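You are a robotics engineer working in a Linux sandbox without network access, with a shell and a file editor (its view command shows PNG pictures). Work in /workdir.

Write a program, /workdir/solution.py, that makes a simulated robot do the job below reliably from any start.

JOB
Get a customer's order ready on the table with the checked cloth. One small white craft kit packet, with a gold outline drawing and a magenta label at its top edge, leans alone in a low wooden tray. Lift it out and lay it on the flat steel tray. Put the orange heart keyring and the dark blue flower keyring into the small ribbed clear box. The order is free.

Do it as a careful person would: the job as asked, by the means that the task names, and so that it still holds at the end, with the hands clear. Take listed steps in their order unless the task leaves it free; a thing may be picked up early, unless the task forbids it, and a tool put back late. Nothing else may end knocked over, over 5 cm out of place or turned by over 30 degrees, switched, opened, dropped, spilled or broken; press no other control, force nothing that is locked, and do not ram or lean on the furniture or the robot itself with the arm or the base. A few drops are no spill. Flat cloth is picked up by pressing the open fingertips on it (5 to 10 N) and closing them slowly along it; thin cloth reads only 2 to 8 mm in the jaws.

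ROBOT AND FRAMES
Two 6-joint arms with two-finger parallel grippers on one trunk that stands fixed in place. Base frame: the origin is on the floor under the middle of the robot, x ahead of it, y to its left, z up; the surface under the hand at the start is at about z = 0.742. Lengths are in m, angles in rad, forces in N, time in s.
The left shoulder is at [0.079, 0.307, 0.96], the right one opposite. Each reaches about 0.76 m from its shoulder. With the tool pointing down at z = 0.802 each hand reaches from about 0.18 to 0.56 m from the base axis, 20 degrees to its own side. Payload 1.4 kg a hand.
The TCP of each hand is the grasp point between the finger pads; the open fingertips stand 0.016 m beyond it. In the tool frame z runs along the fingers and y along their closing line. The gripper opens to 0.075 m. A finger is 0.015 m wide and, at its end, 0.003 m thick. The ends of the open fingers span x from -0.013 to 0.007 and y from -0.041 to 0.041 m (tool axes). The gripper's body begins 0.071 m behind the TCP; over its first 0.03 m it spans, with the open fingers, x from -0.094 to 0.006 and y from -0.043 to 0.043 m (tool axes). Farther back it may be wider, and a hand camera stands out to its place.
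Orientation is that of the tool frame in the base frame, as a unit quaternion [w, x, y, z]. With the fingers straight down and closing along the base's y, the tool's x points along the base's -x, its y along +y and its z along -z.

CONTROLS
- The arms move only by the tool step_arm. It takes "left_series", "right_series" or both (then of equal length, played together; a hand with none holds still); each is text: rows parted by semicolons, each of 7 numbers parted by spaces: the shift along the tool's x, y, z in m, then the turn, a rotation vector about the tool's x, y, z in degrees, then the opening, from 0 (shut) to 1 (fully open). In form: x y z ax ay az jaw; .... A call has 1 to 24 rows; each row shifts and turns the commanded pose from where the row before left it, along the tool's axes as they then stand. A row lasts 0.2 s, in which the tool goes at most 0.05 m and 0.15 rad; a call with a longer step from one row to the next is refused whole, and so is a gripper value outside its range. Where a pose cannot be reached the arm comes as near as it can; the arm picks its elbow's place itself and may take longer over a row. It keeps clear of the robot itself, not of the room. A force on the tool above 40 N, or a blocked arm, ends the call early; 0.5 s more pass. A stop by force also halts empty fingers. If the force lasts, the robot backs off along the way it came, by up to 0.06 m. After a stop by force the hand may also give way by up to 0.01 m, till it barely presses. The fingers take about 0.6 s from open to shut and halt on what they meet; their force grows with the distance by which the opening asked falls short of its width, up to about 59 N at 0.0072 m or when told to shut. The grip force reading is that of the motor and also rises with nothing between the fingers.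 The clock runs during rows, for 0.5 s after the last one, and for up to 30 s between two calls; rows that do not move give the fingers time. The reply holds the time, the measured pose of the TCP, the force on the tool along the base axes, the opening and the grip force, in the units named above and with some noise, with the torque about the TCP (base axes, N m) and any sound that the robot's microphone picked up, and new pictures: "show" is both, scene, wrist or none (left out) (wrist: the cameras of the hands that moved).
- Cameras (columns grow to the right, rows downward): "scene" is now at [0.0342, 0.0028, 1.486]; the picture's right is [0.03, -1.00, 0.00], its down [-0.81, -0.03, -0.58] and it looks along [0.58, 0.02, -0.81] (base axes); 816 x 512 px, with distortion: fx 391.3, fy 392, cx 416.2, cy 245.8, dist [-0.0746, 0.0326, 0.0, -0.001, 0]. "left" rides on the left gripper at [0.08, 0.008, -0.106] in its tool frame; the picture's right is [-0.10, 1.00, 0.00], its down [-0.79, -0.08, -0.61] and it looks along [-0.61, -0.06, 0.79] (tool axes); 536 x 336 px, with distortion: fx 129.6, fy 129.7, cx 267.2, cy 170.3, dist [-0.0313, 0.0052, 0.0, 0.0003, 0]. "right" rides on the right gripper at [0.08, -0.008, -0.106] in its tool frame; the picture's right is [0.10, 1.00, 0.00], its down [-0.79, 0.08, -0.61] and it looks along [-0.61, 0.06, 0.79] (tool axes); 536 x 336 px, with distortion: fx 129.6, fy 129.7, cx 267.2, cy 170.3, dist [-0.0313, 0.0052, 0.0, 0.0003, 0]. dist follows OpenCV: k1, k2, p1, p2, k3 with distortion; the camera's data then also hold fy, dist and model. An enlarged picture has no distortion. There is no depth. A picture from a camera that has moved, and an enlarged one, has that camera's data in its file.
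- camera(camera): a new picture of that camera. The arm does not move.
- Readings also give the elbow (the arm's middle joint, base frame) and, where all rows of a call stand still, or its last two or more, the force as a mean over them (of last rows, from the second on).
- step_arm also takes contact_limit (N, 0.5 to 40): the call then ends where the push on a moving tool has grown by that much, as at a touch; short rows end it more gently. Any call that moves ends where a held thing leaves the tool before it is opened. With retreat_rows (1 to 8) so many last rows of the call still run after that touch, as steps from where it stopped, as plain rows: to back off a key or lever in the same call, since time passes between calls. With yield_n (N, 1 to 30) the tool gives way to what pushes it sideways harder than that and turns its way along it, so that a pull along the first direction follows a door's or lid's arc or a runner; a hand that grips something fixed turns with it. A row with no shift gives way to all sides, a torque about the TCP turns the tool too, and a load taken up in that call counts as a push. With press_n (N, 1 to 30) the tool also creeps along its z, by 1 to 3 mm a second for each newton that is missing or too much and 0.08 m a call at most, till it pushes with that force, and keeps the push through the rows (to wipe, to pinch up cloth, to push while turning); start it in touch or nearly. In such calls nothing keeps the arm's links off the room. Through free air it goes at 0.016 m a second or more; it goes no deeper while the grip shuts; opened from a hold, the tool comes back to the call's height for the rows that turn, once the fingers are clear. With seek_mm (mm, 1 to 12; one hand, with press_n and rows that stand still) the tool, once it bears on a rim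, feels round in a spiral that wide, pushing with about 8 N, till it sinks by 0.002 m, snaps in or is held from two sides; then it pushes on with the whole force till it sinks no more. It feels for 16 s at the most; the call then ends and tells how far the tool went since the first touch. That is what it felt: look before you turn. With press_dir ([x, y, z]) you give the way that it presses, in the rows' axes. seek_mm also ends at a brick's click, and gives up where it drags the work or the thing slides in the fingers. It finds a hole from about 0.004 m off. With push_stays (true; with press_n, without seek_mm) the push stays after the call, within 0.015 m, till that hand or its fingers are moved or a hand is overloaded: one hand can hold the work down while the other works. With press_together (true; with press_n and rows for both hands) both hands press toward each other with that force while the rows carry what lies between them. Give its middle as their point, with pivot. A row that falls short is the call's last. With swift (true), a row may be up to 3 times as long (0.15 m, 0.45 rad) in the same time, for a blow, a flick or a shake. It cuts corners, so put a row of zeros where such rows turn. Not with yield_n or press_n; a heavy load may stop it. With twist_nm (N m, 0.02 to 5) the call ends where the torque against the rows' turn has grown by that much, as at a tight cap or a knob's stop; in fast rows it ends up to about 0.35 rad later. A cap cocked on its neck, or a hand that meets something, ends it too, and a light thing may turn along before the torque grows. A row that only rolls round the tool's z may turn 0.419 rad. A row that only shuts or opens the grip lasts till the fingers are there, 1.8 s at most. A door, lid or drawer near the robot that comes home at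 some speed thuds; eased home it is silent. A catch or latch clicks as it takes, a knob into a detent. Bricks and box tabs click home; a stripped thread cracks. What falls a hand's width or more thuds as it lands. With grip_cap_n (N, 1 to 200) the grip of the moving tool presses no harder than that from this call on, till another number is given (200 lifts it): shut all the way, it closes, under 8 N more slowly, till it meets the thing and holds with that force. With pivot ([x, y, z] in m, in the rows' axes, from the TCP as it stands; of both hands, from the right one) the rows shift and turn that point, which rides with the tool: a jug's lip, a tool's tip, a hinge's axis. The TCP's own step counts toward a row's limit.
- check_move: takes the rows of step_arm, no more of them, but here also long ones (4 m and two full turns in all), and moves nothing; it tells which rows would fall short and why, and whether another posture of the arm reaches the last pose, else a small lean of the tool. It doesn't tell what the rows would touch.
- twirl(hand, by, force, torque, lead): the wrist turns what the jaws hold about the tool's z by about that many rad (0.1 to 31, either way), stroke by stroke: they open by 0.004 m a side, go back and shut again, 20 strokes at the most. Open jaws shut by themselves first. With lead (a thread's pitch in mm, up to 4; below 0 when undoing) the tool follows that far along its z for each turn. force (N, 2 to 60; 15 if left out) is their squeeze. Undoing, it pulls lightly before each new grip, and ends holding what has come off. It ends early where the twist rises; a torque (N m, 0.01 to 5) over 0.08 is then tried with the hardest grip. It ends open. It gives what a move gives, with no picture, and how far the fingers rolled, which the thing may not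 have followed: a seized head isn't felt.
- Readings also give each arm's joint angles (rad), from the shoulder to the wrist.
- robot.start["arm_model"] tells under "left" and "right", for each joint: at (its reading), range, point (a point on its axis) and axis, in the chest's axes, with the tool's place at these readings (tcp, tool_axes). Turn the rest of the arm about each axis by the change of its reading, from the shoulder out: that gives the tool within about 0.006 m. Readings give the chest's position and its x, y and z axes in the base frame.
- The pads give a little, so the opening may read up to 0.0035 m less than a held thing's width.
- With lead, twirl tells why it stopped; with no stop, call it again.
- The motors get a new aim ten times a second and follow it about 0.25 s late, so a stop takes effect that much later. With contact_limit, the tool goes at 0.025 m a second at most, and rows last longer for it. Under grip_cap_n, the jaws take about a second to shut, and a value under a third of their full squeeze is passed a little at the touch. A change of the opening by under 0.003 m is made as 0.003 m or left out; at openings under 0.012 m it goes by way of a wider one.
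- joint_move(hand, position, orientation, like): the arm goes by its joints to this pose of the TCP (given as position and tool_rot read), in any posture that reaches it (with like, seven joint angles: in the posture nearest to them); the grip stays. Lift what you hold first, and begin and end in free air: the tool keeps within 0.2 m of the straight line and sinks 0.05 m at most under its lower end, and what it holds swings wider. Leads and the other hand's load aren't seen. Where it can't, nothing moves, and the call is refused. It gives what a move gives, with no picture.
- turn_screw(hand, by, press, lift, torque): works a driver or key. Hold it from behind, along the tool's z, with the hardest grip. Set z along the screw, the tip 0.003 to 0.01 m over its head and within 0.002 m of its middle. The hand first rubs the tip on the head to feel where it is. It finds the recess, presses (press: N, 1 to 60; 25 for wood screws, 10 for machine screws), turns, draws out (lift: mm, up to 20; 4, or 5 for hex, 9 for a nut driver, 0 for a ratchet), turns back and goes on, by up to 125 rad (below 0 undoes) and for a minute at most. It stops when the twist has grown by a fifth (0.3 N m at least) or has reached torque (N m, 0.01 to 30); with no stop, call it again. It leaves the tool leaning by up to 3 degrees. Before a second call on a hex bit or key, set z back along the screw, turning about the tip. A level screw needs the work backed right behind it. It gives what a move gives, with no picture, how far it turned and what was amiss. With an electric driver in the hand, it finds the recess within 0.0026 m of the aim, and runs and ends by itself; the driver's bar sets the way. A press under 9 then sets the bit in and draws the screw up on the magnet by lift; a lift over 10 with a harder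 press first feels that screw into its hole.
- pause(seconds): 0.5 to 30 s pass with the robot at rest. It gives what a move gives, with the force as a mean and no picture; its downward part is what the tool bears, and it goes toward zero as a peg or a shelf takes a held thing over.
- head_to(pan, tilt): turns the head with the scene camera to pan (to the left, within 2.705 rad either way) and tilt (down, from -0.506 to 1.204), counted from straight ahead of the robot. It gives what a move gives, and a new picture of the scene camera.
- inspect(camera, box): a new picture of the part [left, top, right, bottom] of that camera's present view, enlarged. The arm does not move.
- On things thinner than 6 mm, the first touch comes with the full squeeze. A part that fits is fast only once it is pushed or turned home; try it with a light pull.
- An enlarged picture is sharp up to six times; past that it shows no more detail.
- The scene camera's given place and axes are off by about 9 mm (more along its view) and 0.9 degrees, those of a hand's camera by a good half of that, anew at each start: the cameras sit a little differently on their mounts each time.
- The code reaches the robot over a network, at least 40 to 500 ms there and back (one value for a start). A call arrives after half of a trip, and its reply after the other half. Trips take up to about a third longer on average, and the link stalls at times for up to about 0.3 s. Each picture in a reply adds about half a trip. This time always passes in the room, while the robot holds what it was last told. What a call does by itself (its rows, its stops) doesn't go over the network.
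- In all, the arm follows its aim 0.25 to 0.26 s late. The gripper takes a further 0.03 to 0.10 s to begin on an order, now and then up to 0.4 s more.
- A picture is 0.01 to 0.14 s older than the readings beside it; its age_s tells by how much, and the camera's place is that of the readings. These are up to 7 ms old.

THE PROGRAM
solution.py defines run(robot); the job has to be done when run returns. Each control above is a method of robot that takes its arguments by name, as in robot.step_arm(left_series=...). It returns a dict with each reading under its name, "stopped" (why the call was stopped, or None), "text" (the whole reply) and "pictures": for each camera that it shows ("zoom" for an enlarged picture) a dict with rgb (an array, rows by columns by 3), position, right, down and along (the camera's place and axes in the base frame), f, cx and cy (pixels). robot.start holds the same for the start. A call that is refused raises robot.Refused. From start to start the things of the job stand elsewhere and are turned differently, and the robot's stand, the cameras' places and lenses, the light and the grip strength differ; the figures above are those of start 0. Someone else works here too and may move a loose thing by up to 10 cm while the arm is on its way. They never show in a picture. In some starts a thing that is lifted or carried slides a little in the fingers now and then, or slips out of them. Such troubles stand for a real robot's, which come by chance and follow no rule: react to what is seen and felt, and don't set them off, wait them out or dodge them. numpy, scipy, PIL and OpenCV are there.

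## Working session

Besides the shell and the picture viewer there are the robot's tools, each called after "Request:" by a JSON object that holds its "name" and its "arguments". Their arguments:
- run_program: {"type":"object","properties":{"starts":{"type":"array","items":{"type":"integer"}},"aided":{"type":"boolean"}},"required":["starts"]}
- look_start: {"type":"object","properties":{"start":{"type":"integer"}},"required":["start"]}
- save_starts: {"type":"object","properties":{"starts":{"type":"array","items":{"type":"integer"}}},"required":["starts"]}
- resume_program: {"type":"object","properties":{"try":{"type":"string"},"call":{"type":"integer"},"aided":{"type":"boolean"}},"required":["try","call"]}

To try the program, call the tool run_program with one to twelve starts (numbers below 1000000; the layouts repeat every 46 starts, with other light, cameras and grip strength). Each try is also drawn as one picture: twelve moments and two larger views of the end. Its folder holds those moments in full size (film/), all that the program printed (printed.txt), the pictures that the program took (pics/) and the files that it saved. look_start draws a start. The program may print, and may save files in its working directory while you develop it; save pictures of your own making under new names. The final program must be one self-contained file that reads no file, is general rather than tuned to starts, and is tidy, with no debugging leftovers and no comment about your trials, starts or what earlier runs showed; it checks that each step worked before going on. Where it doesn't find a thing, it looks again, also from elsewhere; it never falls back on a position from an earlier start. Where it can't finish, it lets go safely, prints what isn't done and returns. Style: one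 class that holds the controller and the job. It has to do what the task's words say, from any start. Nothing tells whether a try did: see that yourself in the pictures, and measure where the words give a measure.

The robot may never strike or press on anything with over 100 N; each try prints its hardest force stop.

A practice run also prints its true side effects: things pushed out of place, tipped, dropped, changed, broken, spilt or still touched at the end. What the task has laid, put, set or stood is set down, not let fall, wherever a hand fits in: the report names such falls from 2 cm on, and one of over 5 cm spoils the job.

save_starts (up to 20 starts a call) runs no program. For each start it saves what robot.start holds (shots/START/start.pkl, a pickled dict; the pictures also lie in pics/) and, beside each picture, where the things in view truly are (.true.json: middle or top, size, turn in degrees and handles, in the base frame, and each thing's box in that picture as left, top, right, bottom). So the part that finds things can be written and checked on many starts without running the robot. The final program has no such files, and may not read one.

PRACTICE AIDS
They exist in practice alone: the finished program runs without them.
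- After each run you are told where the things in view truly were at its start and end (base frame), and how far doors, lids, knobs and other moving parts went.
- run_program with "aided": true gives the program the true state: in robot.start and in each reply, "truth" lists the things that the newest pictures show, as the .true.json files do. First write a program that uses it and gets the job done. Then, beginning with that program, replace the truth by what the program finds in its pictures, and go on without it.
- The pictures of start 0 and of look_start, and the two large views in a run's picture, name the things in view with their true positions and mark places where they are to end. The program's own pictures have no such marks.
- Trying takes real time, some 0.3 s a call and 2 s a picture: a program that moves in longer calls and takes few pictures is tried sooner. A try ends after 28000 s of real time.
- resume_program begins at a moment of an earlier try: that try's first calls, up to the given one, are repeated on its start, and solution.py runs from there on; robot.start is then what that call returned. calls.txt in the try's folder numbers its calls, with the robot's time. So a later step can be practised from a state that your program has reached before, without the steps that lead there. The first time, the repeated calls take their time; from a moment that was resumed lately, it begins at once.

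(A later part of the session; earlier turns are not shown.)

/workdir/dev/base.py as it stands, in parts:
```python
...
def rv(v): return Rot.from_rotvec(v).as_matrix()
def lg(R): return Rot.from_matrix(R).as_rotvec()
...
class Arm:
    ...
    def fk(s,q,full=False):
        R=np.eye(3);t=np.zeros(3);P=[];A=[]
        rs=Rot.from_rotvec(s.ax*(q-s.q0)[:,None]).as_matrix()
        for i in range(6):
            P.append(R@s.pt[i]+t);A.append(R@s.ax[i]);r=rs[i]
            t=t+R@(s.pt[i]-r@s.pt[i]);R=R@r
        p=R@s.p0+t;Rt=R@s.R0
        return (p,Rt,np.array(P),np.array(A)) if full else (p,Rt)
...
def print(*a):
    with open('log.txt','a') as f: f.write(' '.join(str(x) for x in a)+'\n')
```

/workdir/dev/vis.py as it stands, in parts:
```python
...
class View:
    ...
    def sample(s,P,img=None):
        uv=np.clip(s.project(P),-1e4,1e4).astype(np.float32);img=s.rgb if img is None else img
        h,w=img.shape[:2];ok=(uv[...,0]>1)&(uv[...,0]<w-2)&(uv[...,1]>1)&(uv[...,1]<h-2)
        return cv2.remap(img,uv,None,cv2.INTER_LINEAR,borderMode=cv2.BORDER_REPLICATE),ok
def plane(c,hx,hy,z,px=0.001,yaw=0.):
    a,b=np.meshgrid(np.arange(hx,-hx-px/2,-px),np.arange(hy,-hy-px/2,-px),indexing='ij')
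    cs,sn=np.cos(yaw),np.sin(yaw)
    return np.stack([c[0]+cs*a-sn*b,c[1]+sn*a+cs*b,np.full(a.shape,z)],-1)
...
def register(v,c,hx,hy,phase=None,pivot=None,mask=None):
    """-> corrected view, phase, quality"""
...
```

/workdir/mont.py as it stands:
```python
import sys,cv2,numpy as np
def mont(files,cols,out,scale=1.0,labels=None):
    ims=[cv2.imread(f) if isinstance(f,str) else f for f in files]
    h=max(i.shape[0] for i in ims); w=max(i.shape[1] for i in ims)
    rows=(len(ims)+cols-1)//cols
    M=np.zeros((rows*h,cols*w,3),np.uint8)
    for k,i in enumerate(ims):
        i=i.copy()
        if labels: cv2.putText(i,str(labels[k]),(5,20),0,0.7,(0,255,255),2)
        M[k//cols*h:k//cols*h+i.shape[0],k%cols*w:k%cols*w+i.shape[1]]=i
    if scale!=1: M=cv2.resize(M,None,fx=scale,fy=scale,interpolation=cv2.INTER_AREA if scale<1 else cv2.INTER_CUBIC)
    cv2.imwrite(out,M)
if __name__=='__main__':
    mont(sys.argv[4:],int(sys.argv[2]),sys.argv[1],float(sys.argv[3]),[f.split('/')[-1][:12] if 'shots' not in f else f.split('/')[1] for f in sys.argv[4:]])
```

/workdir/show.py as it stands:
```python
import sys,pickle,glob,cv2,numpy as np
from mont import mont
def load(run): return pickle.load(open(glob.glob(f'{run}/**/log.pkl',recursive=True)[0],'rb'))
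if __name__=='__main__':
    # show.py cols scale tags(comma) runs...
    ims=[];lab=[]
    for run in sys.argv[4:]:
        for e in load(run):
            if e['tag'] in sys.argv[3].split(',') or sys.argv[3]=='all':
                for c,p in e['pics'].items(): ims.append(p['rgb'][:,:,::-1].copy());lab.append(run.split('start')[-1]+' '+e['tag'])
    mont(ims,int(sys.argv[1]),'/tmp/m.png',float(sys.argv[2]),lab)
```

```bash
cd /workdir; cat > g13.py <<'E'
exec(open('dev/base.py').read().split('class Base')[0]);exec(open('dev/vis.py').read())
np.set_printoptions(precision=1,suppress=True,linewidth=200)
def tau(A,q):
    p,R,P,Ax=A.fk(q,True)
    ms=[(1.2,(P[1]+P[2])/2,1),(1.0,(P[2]+P[3])/2,2),(.45,(P[3]+P[4])/2,3),(.4,P[4],4),(.65,p+R@[-.04,0,-.09],5),(.06,p+R@[.07,0,-.1],5)]
    return np.array([sum(Ax[j]@np.cross(c-P[j],[0,0,-9.81*m]) for m,c,k in ms if k>=j) for j in range(6)])
for st in(0,3,7):
    C=pickle.load(open(f'/tmp/cal{st}.pkl','rb'));D=pickle.load(open(f'shots/{st}/start.pkl','rb'));A=Arm('right',D)
    for c in C:c['tau']=tau(A,c['q'])
    for mode in(0,1):
        def res(x,raw=False):
            o=[]
            for c in C:
                dq=x[:6]+mode*(x[15:21]*c['tau']/[1,5,5,1,1,.2])
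                p0,R0=A.fk(c['q']);p1,R1=A.fk(c['q']+dq)
                R=R1@R0.T@c['R'];p=c['p']+p1-p0+x[12:15]
                cR=R@rv(x[6:9])@c['R'].T@c['cR0'];cp=p+R@(c['R'].T@(c['cp0']-c['p'])+x[9:12])
                o.append(np.r_[1e3*(c['cp']-cp),np.degrees(lg(c['cR']@cR.T))*3])
            if raw:return np.array(o)*[1,1,1,1/3,1/3,1/3]
            return np.r_[np.ravel(o),x[:6]/.05,x[6:9]/.01,x[9:12]/.005,x[12:15]/.01,x[15:]/.03]
        s=least_squares(res,np.zeros(21),loss='soft_l1');x=s.x;r=res(x,True)
        print(st,mode,'dq',np.degrees(x[:6]),'cam',np.degrees(x[6:9]),1e3*x[9:12],'base',1e3*x[12:15],'k',np.degrees(x[15:]),'med',np.median(np.abs(r),0))
        if mode==0:
            for c,e in zip(C,r):print('   ',e,'tau',np.round(c['tau'][1:]*[1,1,10,10,10],1))
E
python3 g13.py
```

```text
0 0 dq [ 0.5 -0.8  1.2 -4.4  1.7 -2.6] cam [-0.2 -0.7 -0.1] [7.3 1.6 1. ] base [-9.7  6.5  2.1] k [0. 0. 0. 0. 0. 0.] med [0.5 0.7 0.4 0.1 0.2 0.1]
    [-1.1 -2.   0.   0.  -0.2  0.1] tau [11.3  5.4  4.6  0.  -0. ]
    [ 0.3  0.4 -0.5 -0.2 -0.2  0.1] tau [9.8 5.  1.4 0.2 0. ]
    [-0.   0.4  0.2 -0.1 -0.2 -0.2] tau [ 9.5  5.   1.7 -0.7 -0. ]
    [ 0.  -0.1  0.5  0.1 -0.1  0.2] tau [8.9 5.  2.1 0.9 0. ]
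    [ 0.9  0.9  0.3  0.2 -0.2  0.1] tau [7.2 5.2 3.6 0.  0. ]
    [-0.9 -0.7 -0.2  0.3 -0.1 -0.2] tau [8.8 5.5 8.7 0.1 0. ]
    [0.  0.7 0.9 0.1 0.2 0.1] tau [ 8.5  5.5  9.   0.9 -0.4]
    [-0.2 -0.2 -0.4  0.3  0.  -0.1] tau [ 8.4  5.5  9.  -0.9  0.4]
    [-0.2 -2.3  0.7  0.1  0.1 -0.2] tau [9.6 5.7 9.8 0.2 0. ]
    [-1.6 -0.3  0.  -0.1 -0.1  0.2] tau [ 9.3  5.4  9.9  1.3 -0.5]
    [-0.2  0.1 -0.2 -0.1  0.1 -0.2] tau [ 9.   5.4 10.3 -0.7  0.5]
    [ 0.1 -0.  -1.9 -0.1 -0.6 -0. ] tau [11.1  4.9 -1.  -0.1 -0. ]
    [ 0.2  0.7 -0.1 -0.1 -0.2  0.2] tau [9.8 5.1 1.4 0.2 0. ]
    [-0.5 -1.1  1.1  0.2 -0.2  0. ] tau [ 7.4  5.6  9.1 -1.5  0. ]
    [-0.1  0.5  0.4  0.  -0.2 -0. ] tau [ 7.4  5.6  9.1  1.5 -0. ]
    [-0.3 -0.1  0.6  0.1 -0.1 -0.3] tau [ 7.3  5.7  8.9 -0.5  0.3]
    [ 1.1 -0.1  0.9  0.2  0.1 -0.1] tau [ 5.5  5.5 12.2 -0.7  0.6]
    [ 0.7  3.9  0.3 -0.4  0.  -0. ] tau [ 6.1  3.6 14.9 -0.3  0.9]
    [-0.8  1.8  0.2 -0.2 -0.1 -0.2] tau [ 6.7  4.7 13.3  1.6  0.8]
    [ 2.4 -1.2 -3.4 -0.3  0.8 -0.5] tau [ 8.2  5.4 10.1  3.3  0.8]
    [-1.1  2.6 -1.  -0.8 -0.3 -0.1] tau [ 7.1  5.3 14.6  0.1  0.8]
    [ 0.9 -0.2 -0.2 -0.1 -0.1  0. ] tau [ 8.4  4.9 11.  -2.7  0.8]
    [ 1.5 -1.8 -2.5 -0.2 -0.5  0.2] tau [ 9.2  3.9 10.7 -2.9  0.9]
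0 1 dq [ 0.5 -1.6  1.3 -4.5  1.7 -2.6] cam [-0.1 -0.6 -0.1] [7.4 1.5 1.4] base [-9.4  6.2  0.9] k [-0.   0.3 -0.1  0.5  0.7  0. ] med [0.3 0.5 0.4 0.1 0.2 0.1]
3 0 dq [-0.   0.5 -0.1  2.9  0.3  0.1] cam [-0.  -0.8  0. ] [-4.8  0.1  9.4] base [6.4 6.5 0.3] k [0. 0. 0. 0. 0. 0.] med [1.  1.2 0.5 0.2 0.2 0.2]
    [-2.3 -4.5  0.2  0.  -0.3  0. ] tau [13.3  5.5  4.4  0.  -0. ]
    [ 2.2 -0.1 -0.4 -0.1 -0.3 -0.1] tau [11.7  5.2  1.2  0.3  0. ]
    [ 2.2  0.1  0.2 -0.1 -0.4 -0.3] tau [11.4  5.2  1.5 -0.7 -0. ]
    [ 0.8  0.4  0.1  0.  -0.3  0. ] tau [10.6  5.2  2.2  0.9  0. ]
    [ 1.8  1.2  0.4  0.3 -0.3 -0.1] tau [8.7 5.3 3.4 0.  0. ]
    [ 0.5 -0.1  2.6  0.1 -0.1 -0.3] tau [10.3  5.7  8.7 -0.1  0. ]
    [-0.6  1.   1.   0.1  0.   0.2] tau [ 9.9  5.6  9.   0.6 -0.4]
    [ 0.2  0.7  1.2  0.2 -0.3 -0.2] tau [10.   5.7  9.  -1.   0.4]
    [-0.2 -1.7  0.5 -0.4 -0.3 -0.2] tau [11.5  5.9  9.9  0.1  0. ]
    [-1.8 -1.1 -0.5 -0.  -0.   0.3] tau [11.   5.7 10.   1.1 -0.5]
    [-0.5 -1.  -0.6  0.1 -0.1 -0.2] tau [10.8  5.7 10.3 -0.8  0.5]
    [-6.6 -6.8 -9.4 -1.7  2.3 -0.2] tau [13.1  5.4  3.6  0.   0. ]
    [-29.5   5.2  16.4   1.6  -5.9   0. ] tau [11.8  5.2  1.   0.3  0. ]
    [ 0.1 -1.5 -0.4  0.3 -0.2 -0. ] tau [ 9.3  5.7  8.7 -1.6  0. ]
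    [ 0.   0.4  0.9 -0.2 -0.2 -0. ] tau [ 9.1  5.7  9.4  1.3 -0. ]
    [ 0.3 -0.2  0.1  0.  -0.1 -0.2] tau [ 9.2  5.8  8.8 -0.6  0.3]
    [-0.5  1.6 -0.4 -0.2 -0.2 -0.1] tau [ 7.5  5.6 12.  -0.9  0.6]
    [-0.3  3.3  0.5 -0.3 -0.2  0.2] tau [ 7.8  4.2 14.8 -0.4  0.9]
    [-1.2  1.8  0.1 -0.5  0.1  0. ] tau [ 8.5  5.  13.6  1.3  0.8]
    [ 1.6 -0.3 -2.5 -0.9  0.8 -0.2] tau [ 9.9  5.7 11.1  2.8  0.8]
    [-2.6  3.5 -1.2 -1.5 -0.4 -0.1] tau [ 9.1  5.5 14.6  0.   0.8]
    [ 2.2  0.1 -1.4 -0.6 -0.1  0. ] tau [10.3  5.4 11.2 -2.7  0.8]
    [ 2.  -2.2  0.4 -0.1  0.   0.4] tau [10.9  4.7 11.1 -2.7  0.9]
    [ 0.4 -2.3 -1.3 -0.1 -0.   0.6] tau [11.2  5.   9.2 -3.3  0.8]
3 1 dq [ 0.1 -0.5 -0.1  2.7  0.3  0.2] cam [ 0.1 -0.7  0. ] [-4.9 -0.1  9.5] base [ 7.5  5.8 -2. ] k [-0.   0.3  0.1  0.6  0.8 -0.3] med [1.  1.2 0.6 0.2 0.2 0.2]
7 0 dq [-0.6  0.3  0.7 -0.4 -1.5 -3.2] cam [-0.1 -0.7 -0.1] [ 1.9  1.2 -6.4] base [-2.2  1.7  2.8] k [0. 0. 0. 0. 0. 0.] med [0.5 1.1 0.8 0.3 0.2 0.1]
    [-0.3 -2.4 -1.4 -0.3 -0.1 -0.2] tau [13.3  5.5  4.5 -0.  -0. ]
    [ 0.7  0.6 -0.1 -0.2 -0.4 -0.4] tau [12.3  5.2  1.1  0.3  0. ]
    [ 0.8 -0.4  0.2 -0.2 -0.3 -0.6] tau [12.1  5.2  1.3 -0.7 -0. ]
    [ 0.   0.4  0.3 -0.  -0.4 -0.1] tau [11.2  5.2  2.   0.9  0. ]
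    [ 0.8  2.2  1.4  0.4 -0.4 -0.2] tau [ 9.   5.3  3.2 -0.   0. ]
    [-0.5  1.1  1.9  0.4 -0.3  0.1] tau [10.6  5.7  8.5 -0.4  0. ]
    [-0.2  1.4  2.4  0.3 -0.   0.1] tau [10.1  5.7  9.   0.4 -0.4]
    [-0.1  0.2  0.9  0.3 -0.2 -0.2] tau [10.4  5.7  8.6 -1.3  0.4]
    [-0.1 -3.   0.8 -0.1  0.1 -0.1] tau [12.1  6.   9.7 -0.1  0. ]
    [-2.5 -1.   0.1  0.  -0.2  0.3] tau [11.5  5.8 10.   0.9 -0.5]
    [ 0.4 -0.6 -0.2 -0.3  0.1 -0.1] tau [11.5  5.8 10.  -1.   0.5]
    [ 0.2 -1.9 -2.1 -0.7 -0.  -0.4] tau [13.2  5.4  3.2  0.1 -0. ]
    [ 0.2  1.2  0.2 -0.1 -0.4 -0.2] tau [12.3  5.2  1.2  0.3  0. ]
    [-0.5 -1.2 -1.6  0.2 -0.4 -0.1] tau [10.1  5.7  8.  -1.8  0. ]
    [-0.3 -0.1  1.3 -0.1 -0.   0. ] tau [ 9.6  5.8  9.7  1.1 -0. ]
    [-0.2 -0.3  0.6 -0.  -0.1 -0.3] tau [ 9.9  5.9  8.7 -0.8  0.3]
    [ 1.4  0.4  0.1 -0.2  0.1  0. ] tau [ 8.3  5.6 11.7 -1.2  0.6]
    [ 1.8  2.6  0.2 -0.3 -0.2  0.6] tau [ 8.4  4.4 14.6 -0.6  0.9]
    [-1.5  2.  -0.3 -0.5 -0.2  0.1] tau [ 9.1  5.1 13.9  1.   0.8]
    [-2.6 -0.4 -0.5 -0.3 -0.1 -0. ] tau [10.6  5.8 11.8  2.5  0.8]
    [-1.9  4.  -1.9 -1.6 -0.5  0.1] tau [10.   5.7 14.5 -0.2  0.8]
    [ 1.7 -1.  -3.2 -0.6 -0.3  0.1] tau [11.4  5.6 10.6 -2.9  0.8]
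    [ 0.5 -3.  -3.4 -0.3 -0.2  0.6] tau [12.3  5.4  8.8 -3.5  0.8]
7 1 dq [-0.4 -2.   0.1  0.1 -1.5 -2.9] cam [-0.  -0.6 -0.1] [ 1.5  0.9 -6.6] base [-0.4  0.7 -3.9] k [ 0.   0.6  0.4  0.7  0.3 -1. ] med [0.5 1.  0.6 0.1 0.1 0.1]
```

```bash
cd /workdir; grep -v '^CHK' runs/006_start3/log.txt | cut -c1-190 | sed -n 9,17p; python3 - <<'E'
from show import load
import numpy as np
L=[e for e in load('runs/006_start3') if e['tag']=='cal']
for e in L[9:13]:
    p=e['pics']['right'];print({k:v for k,v in p.items() if k in('age_s','position')},e['r']['time_s'],e['r']['right_position'])
from mont import mont
mont([L[i]['pics']['right']['rgb'][:,:,::-1].copy() for i in(0,10,11)],3,'/tmp/m.png',1)
E
grep -n '' runs/006_start3/calls.txt | sed -n 30,42p | cut -c1-200
```

```text
 t 38.6 right p [ 0.5704 -0.1014  0.8746] lag mm [ 0.4 -1.4  4.6] deg [-0.4 -0.6  0. ] F [-10.1, -4.7, -1.1] open 0.0748 0.1 q [ 0.365  0.744  1.3    0.478  1.536 -0.065]
 t 41.8 right p [ 0.5695 -0.1003  0.861 ] lag mm [-0.5 -0.3 -9. ] deg [-0.7  0.7  0.1] F [8.4, 2.9, -0.4] open 0.0748 0.0 q [0.271 0.707 1.494 0.353 1.482 1.253]
 t 47.0 right p [ 0.5691 -0.1009  0.8608] lag mm [-0.9 -0.9 -9.2] deg [ 0.2  0.9 -0.2] F [1.7, 0.2, -0.8] open 0.0748 0.0 q [ 0.452  0.679  1.545  0.319  1.574 -1.375]
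IK short 0.042091482884078 [0.5318 1.3267 0.2223 1.5159 1.5693 0.008 ]
 t 50.4 right p [ 0.4985 -0.0443  0.8486] lag mm [12.8  4.7  2.4] deg [ 1.7 -3.3  0.3] F [0.2, -0.4, -0.7] open 0.0748 0.0 q [0.529 1.234 0.394 1.37  1.571 0.   ]
 t 52.2 right p [ 0.467  -0.1513  0.8619] lag mm [-3.  -1.3 -8.1] deg [-0.5  2.1  0.5] F [7.4, 3.0, 1.1] open 0.0748 0.1 q [0.318 0.932 0.948 1.299 1.567 0.309]
 t 54.6 right p [ 0.5001 -0.1509  0.8948] lag mm [ 0.1 -0.9 -5.2] deg [0.1 1.1 0.4] F [5.7, 0.5, 0.7] open 0.0748 0.0 q [0.435 0.457 1.681 0.483 2.03  0.649]
 t 57.6 right p [ 0.4991 -0.1497  0.8938] lag mm [-0.9  0.3 -6.2] deg [-0.3  0.9 -0.2] F [2.4, 0.6, -0.2] open 0.0748 0.0 q [ 0.236  0.424  1.744  0.394  1.182 -0.511]
 t 59.5 right p [ 0.4993 -0.1506  0.9149] lag mm [-0.7 -0.6 -5.1] deg [ 0.3  0.7 -0.2] F [3.0, -0.4, -0.7] open 0.0748 0.1 q [ 0.398  0.424  1.63   0.574  1.59  -0.735]
{'position': array([ 0.5443, -0.2019,  0.9445]), 'age_s': 0.123} 47.0 [0.5691, -0.1009, 0.8608]
{'position': array([ 0.4203, -0.0997,  0.9396]), 'age_s': 0.122} 50.4 [0.4985, -0.0443, 0.8486]
{'position': array([ 0.3914, -0.1599,  0.9654]), 'age_s': 0.132} 52.2 [0.467, -0.1513, 0.8619]
{'position': array([ 0.3763, -0.1155,  0.9268]), 'age_s': 0.104} 54.6 [0.5001, -0.1509, 0.8948]
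30:30 42.0 s camera
31:31 47.0 s step_arm
32:32 47.2 s camera
33:33 50.4 s step_arm
34:34 50.6 s camera
35:35 52.2 s step_arm
36:36 52.4 s camera
37:37 54.6 s step_arm
38:38 54.8 s camera
39:39 57.6 s step_arm
40:40 57.9 s camera
41:41 59.5 s step_arm
42:42 59.7 s camera
```

View /tmp/m.png

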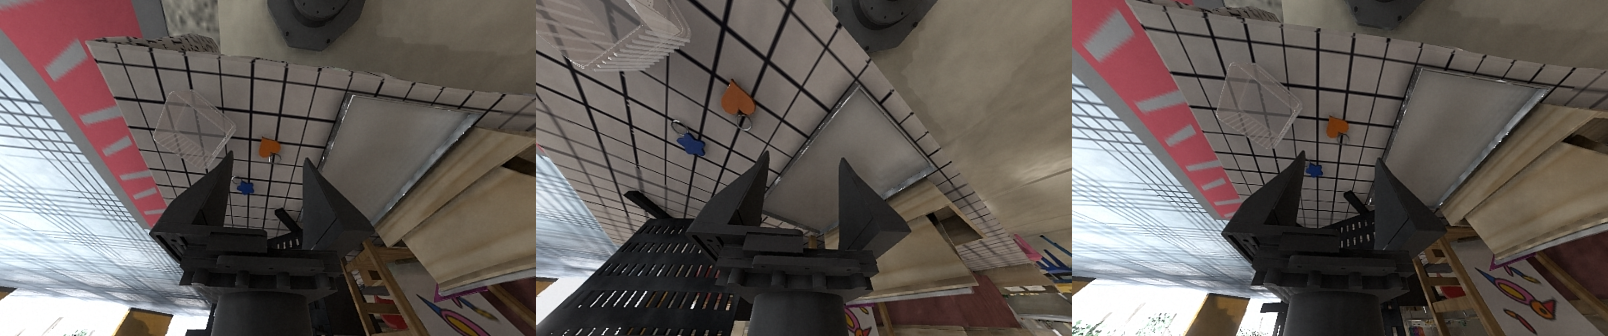

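```bash
cd /workdir
python3 - <<'E'
from show import load
for r in('004_start0','004_start7','006_start3'):
    print(r,[(e['tag'],list(e['pics'])[0],e['pics'][list(e['pics'])[0]]['rgb'].shape[:2]) for e in load('runs/'+r)][:16])
E
cat > g14.py <<'E'
exec(open('dev/base.py').read().split('class Base')[0]);exec(open('dev/vis.py').read())
from show import load
from mont import mont
ims=[];lab=[]
for r in('004_start0','004_start1','004_start2','004_start13','004_start22','004_start7','006_start0','006_start3','006_start7'):
    L=load('runs/'+r)
    tr={t['name']:t for e in L[:3] for t in e['truth'] if t['centre'][2]<.9}
    T=np.array(tr['bun tray']['centre'])
    e=[e for e in L if 'zoom' in e['pics']][0]
    res=register(View(e['pics']['zoom']),T+[.05,-.2,0],.22,.22)
    v,phase,ql=res;print(r,e['tag'],ql)
    for nm,z,h in(('heart keyring',.749,.05),('flower keyring',.749,.05),('ribbed clear box',.742,.1)):
        t=tr[nm];im,_=v.sample(plane(t['centre'],h,h,z,h/90,np.radians(t['yaw'] if 'box' not in nm else 0)))
        ims.append(im[:,:,::-1].copy());lab.append(r[9:])
ims=[ims[i*3+k] for k in range(3) for i in range(9)]
mont(ims,9,'/tmp/m.png',1)
E
python3 g14.py
```

```text
004_start0 [('head', 'scene', (512, 816)), ('area', 'zoom', (510, 816)), ('box', 'zoom', (510, 816)), ('trays', 'zoom', (510, 816)), ('over', 'right', (336, 536)), ('box', 'right', (336, 536)), ('boxhand', 'zoom', (332, 536)), ('heart keyring', 'right', (336, 536)), ('flower keyring', 'right', (336, 536))]
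004_start7 [('head', 'scene', (512, 816)), ('area', 'zoom', (510, 816)), ('box', 'zoom', (510, 816)), ('trays', 'zoom', (510, 816)), ('over', 'right', (336, 536)), ('box', 'right', (336, 536)), ('boxhand', 'zoom', (332, 536)), ('heart keyring', 'right', (336, 536)), ('flower keyring', 'right', (336, 536))]
006_start3 [('head', 'scene', (512, 816)), ('cloth', 'zoom', (510, 816)), ('packet', 'zoom', (510, 816)), ('tips', 'right', (336, 536)), ('tipz', 'zoom', (332, 536)), ('tipz', 'zoom', (332, 536)), ('cal', 'right', (336, 536)), ('cal', 'right', (336, 536)), ('cal', 'right', (336, 536)), ('cal', 'right', (336, 536)), ('cal', 'right', (336, 536)), ('cal', 'right', (336, 536)), ('cal', 'right', (336, 536)), ('cal', 'right', (336, 536)), ('cal', 'right', (336, 536)), ('cal', 'right', (336, 536))]
004_start0 area (157, 0.97, 0.25)
004_start1 area (169, 0.96, 0.23)
004_start2 area (150, 0.95, 0.25)
004_start13 area (152, 0.98, 0.25)
004_start22 area (130, 0.97, 0.27)
004_start7 area (163, 0.98, 0.25)
006_start0 cloth (140, 0.99, 0.24)
006_start3 cloth (159, 0.99, 0.24)
006_start7 cloth (166, 0.98, 0.25)
```

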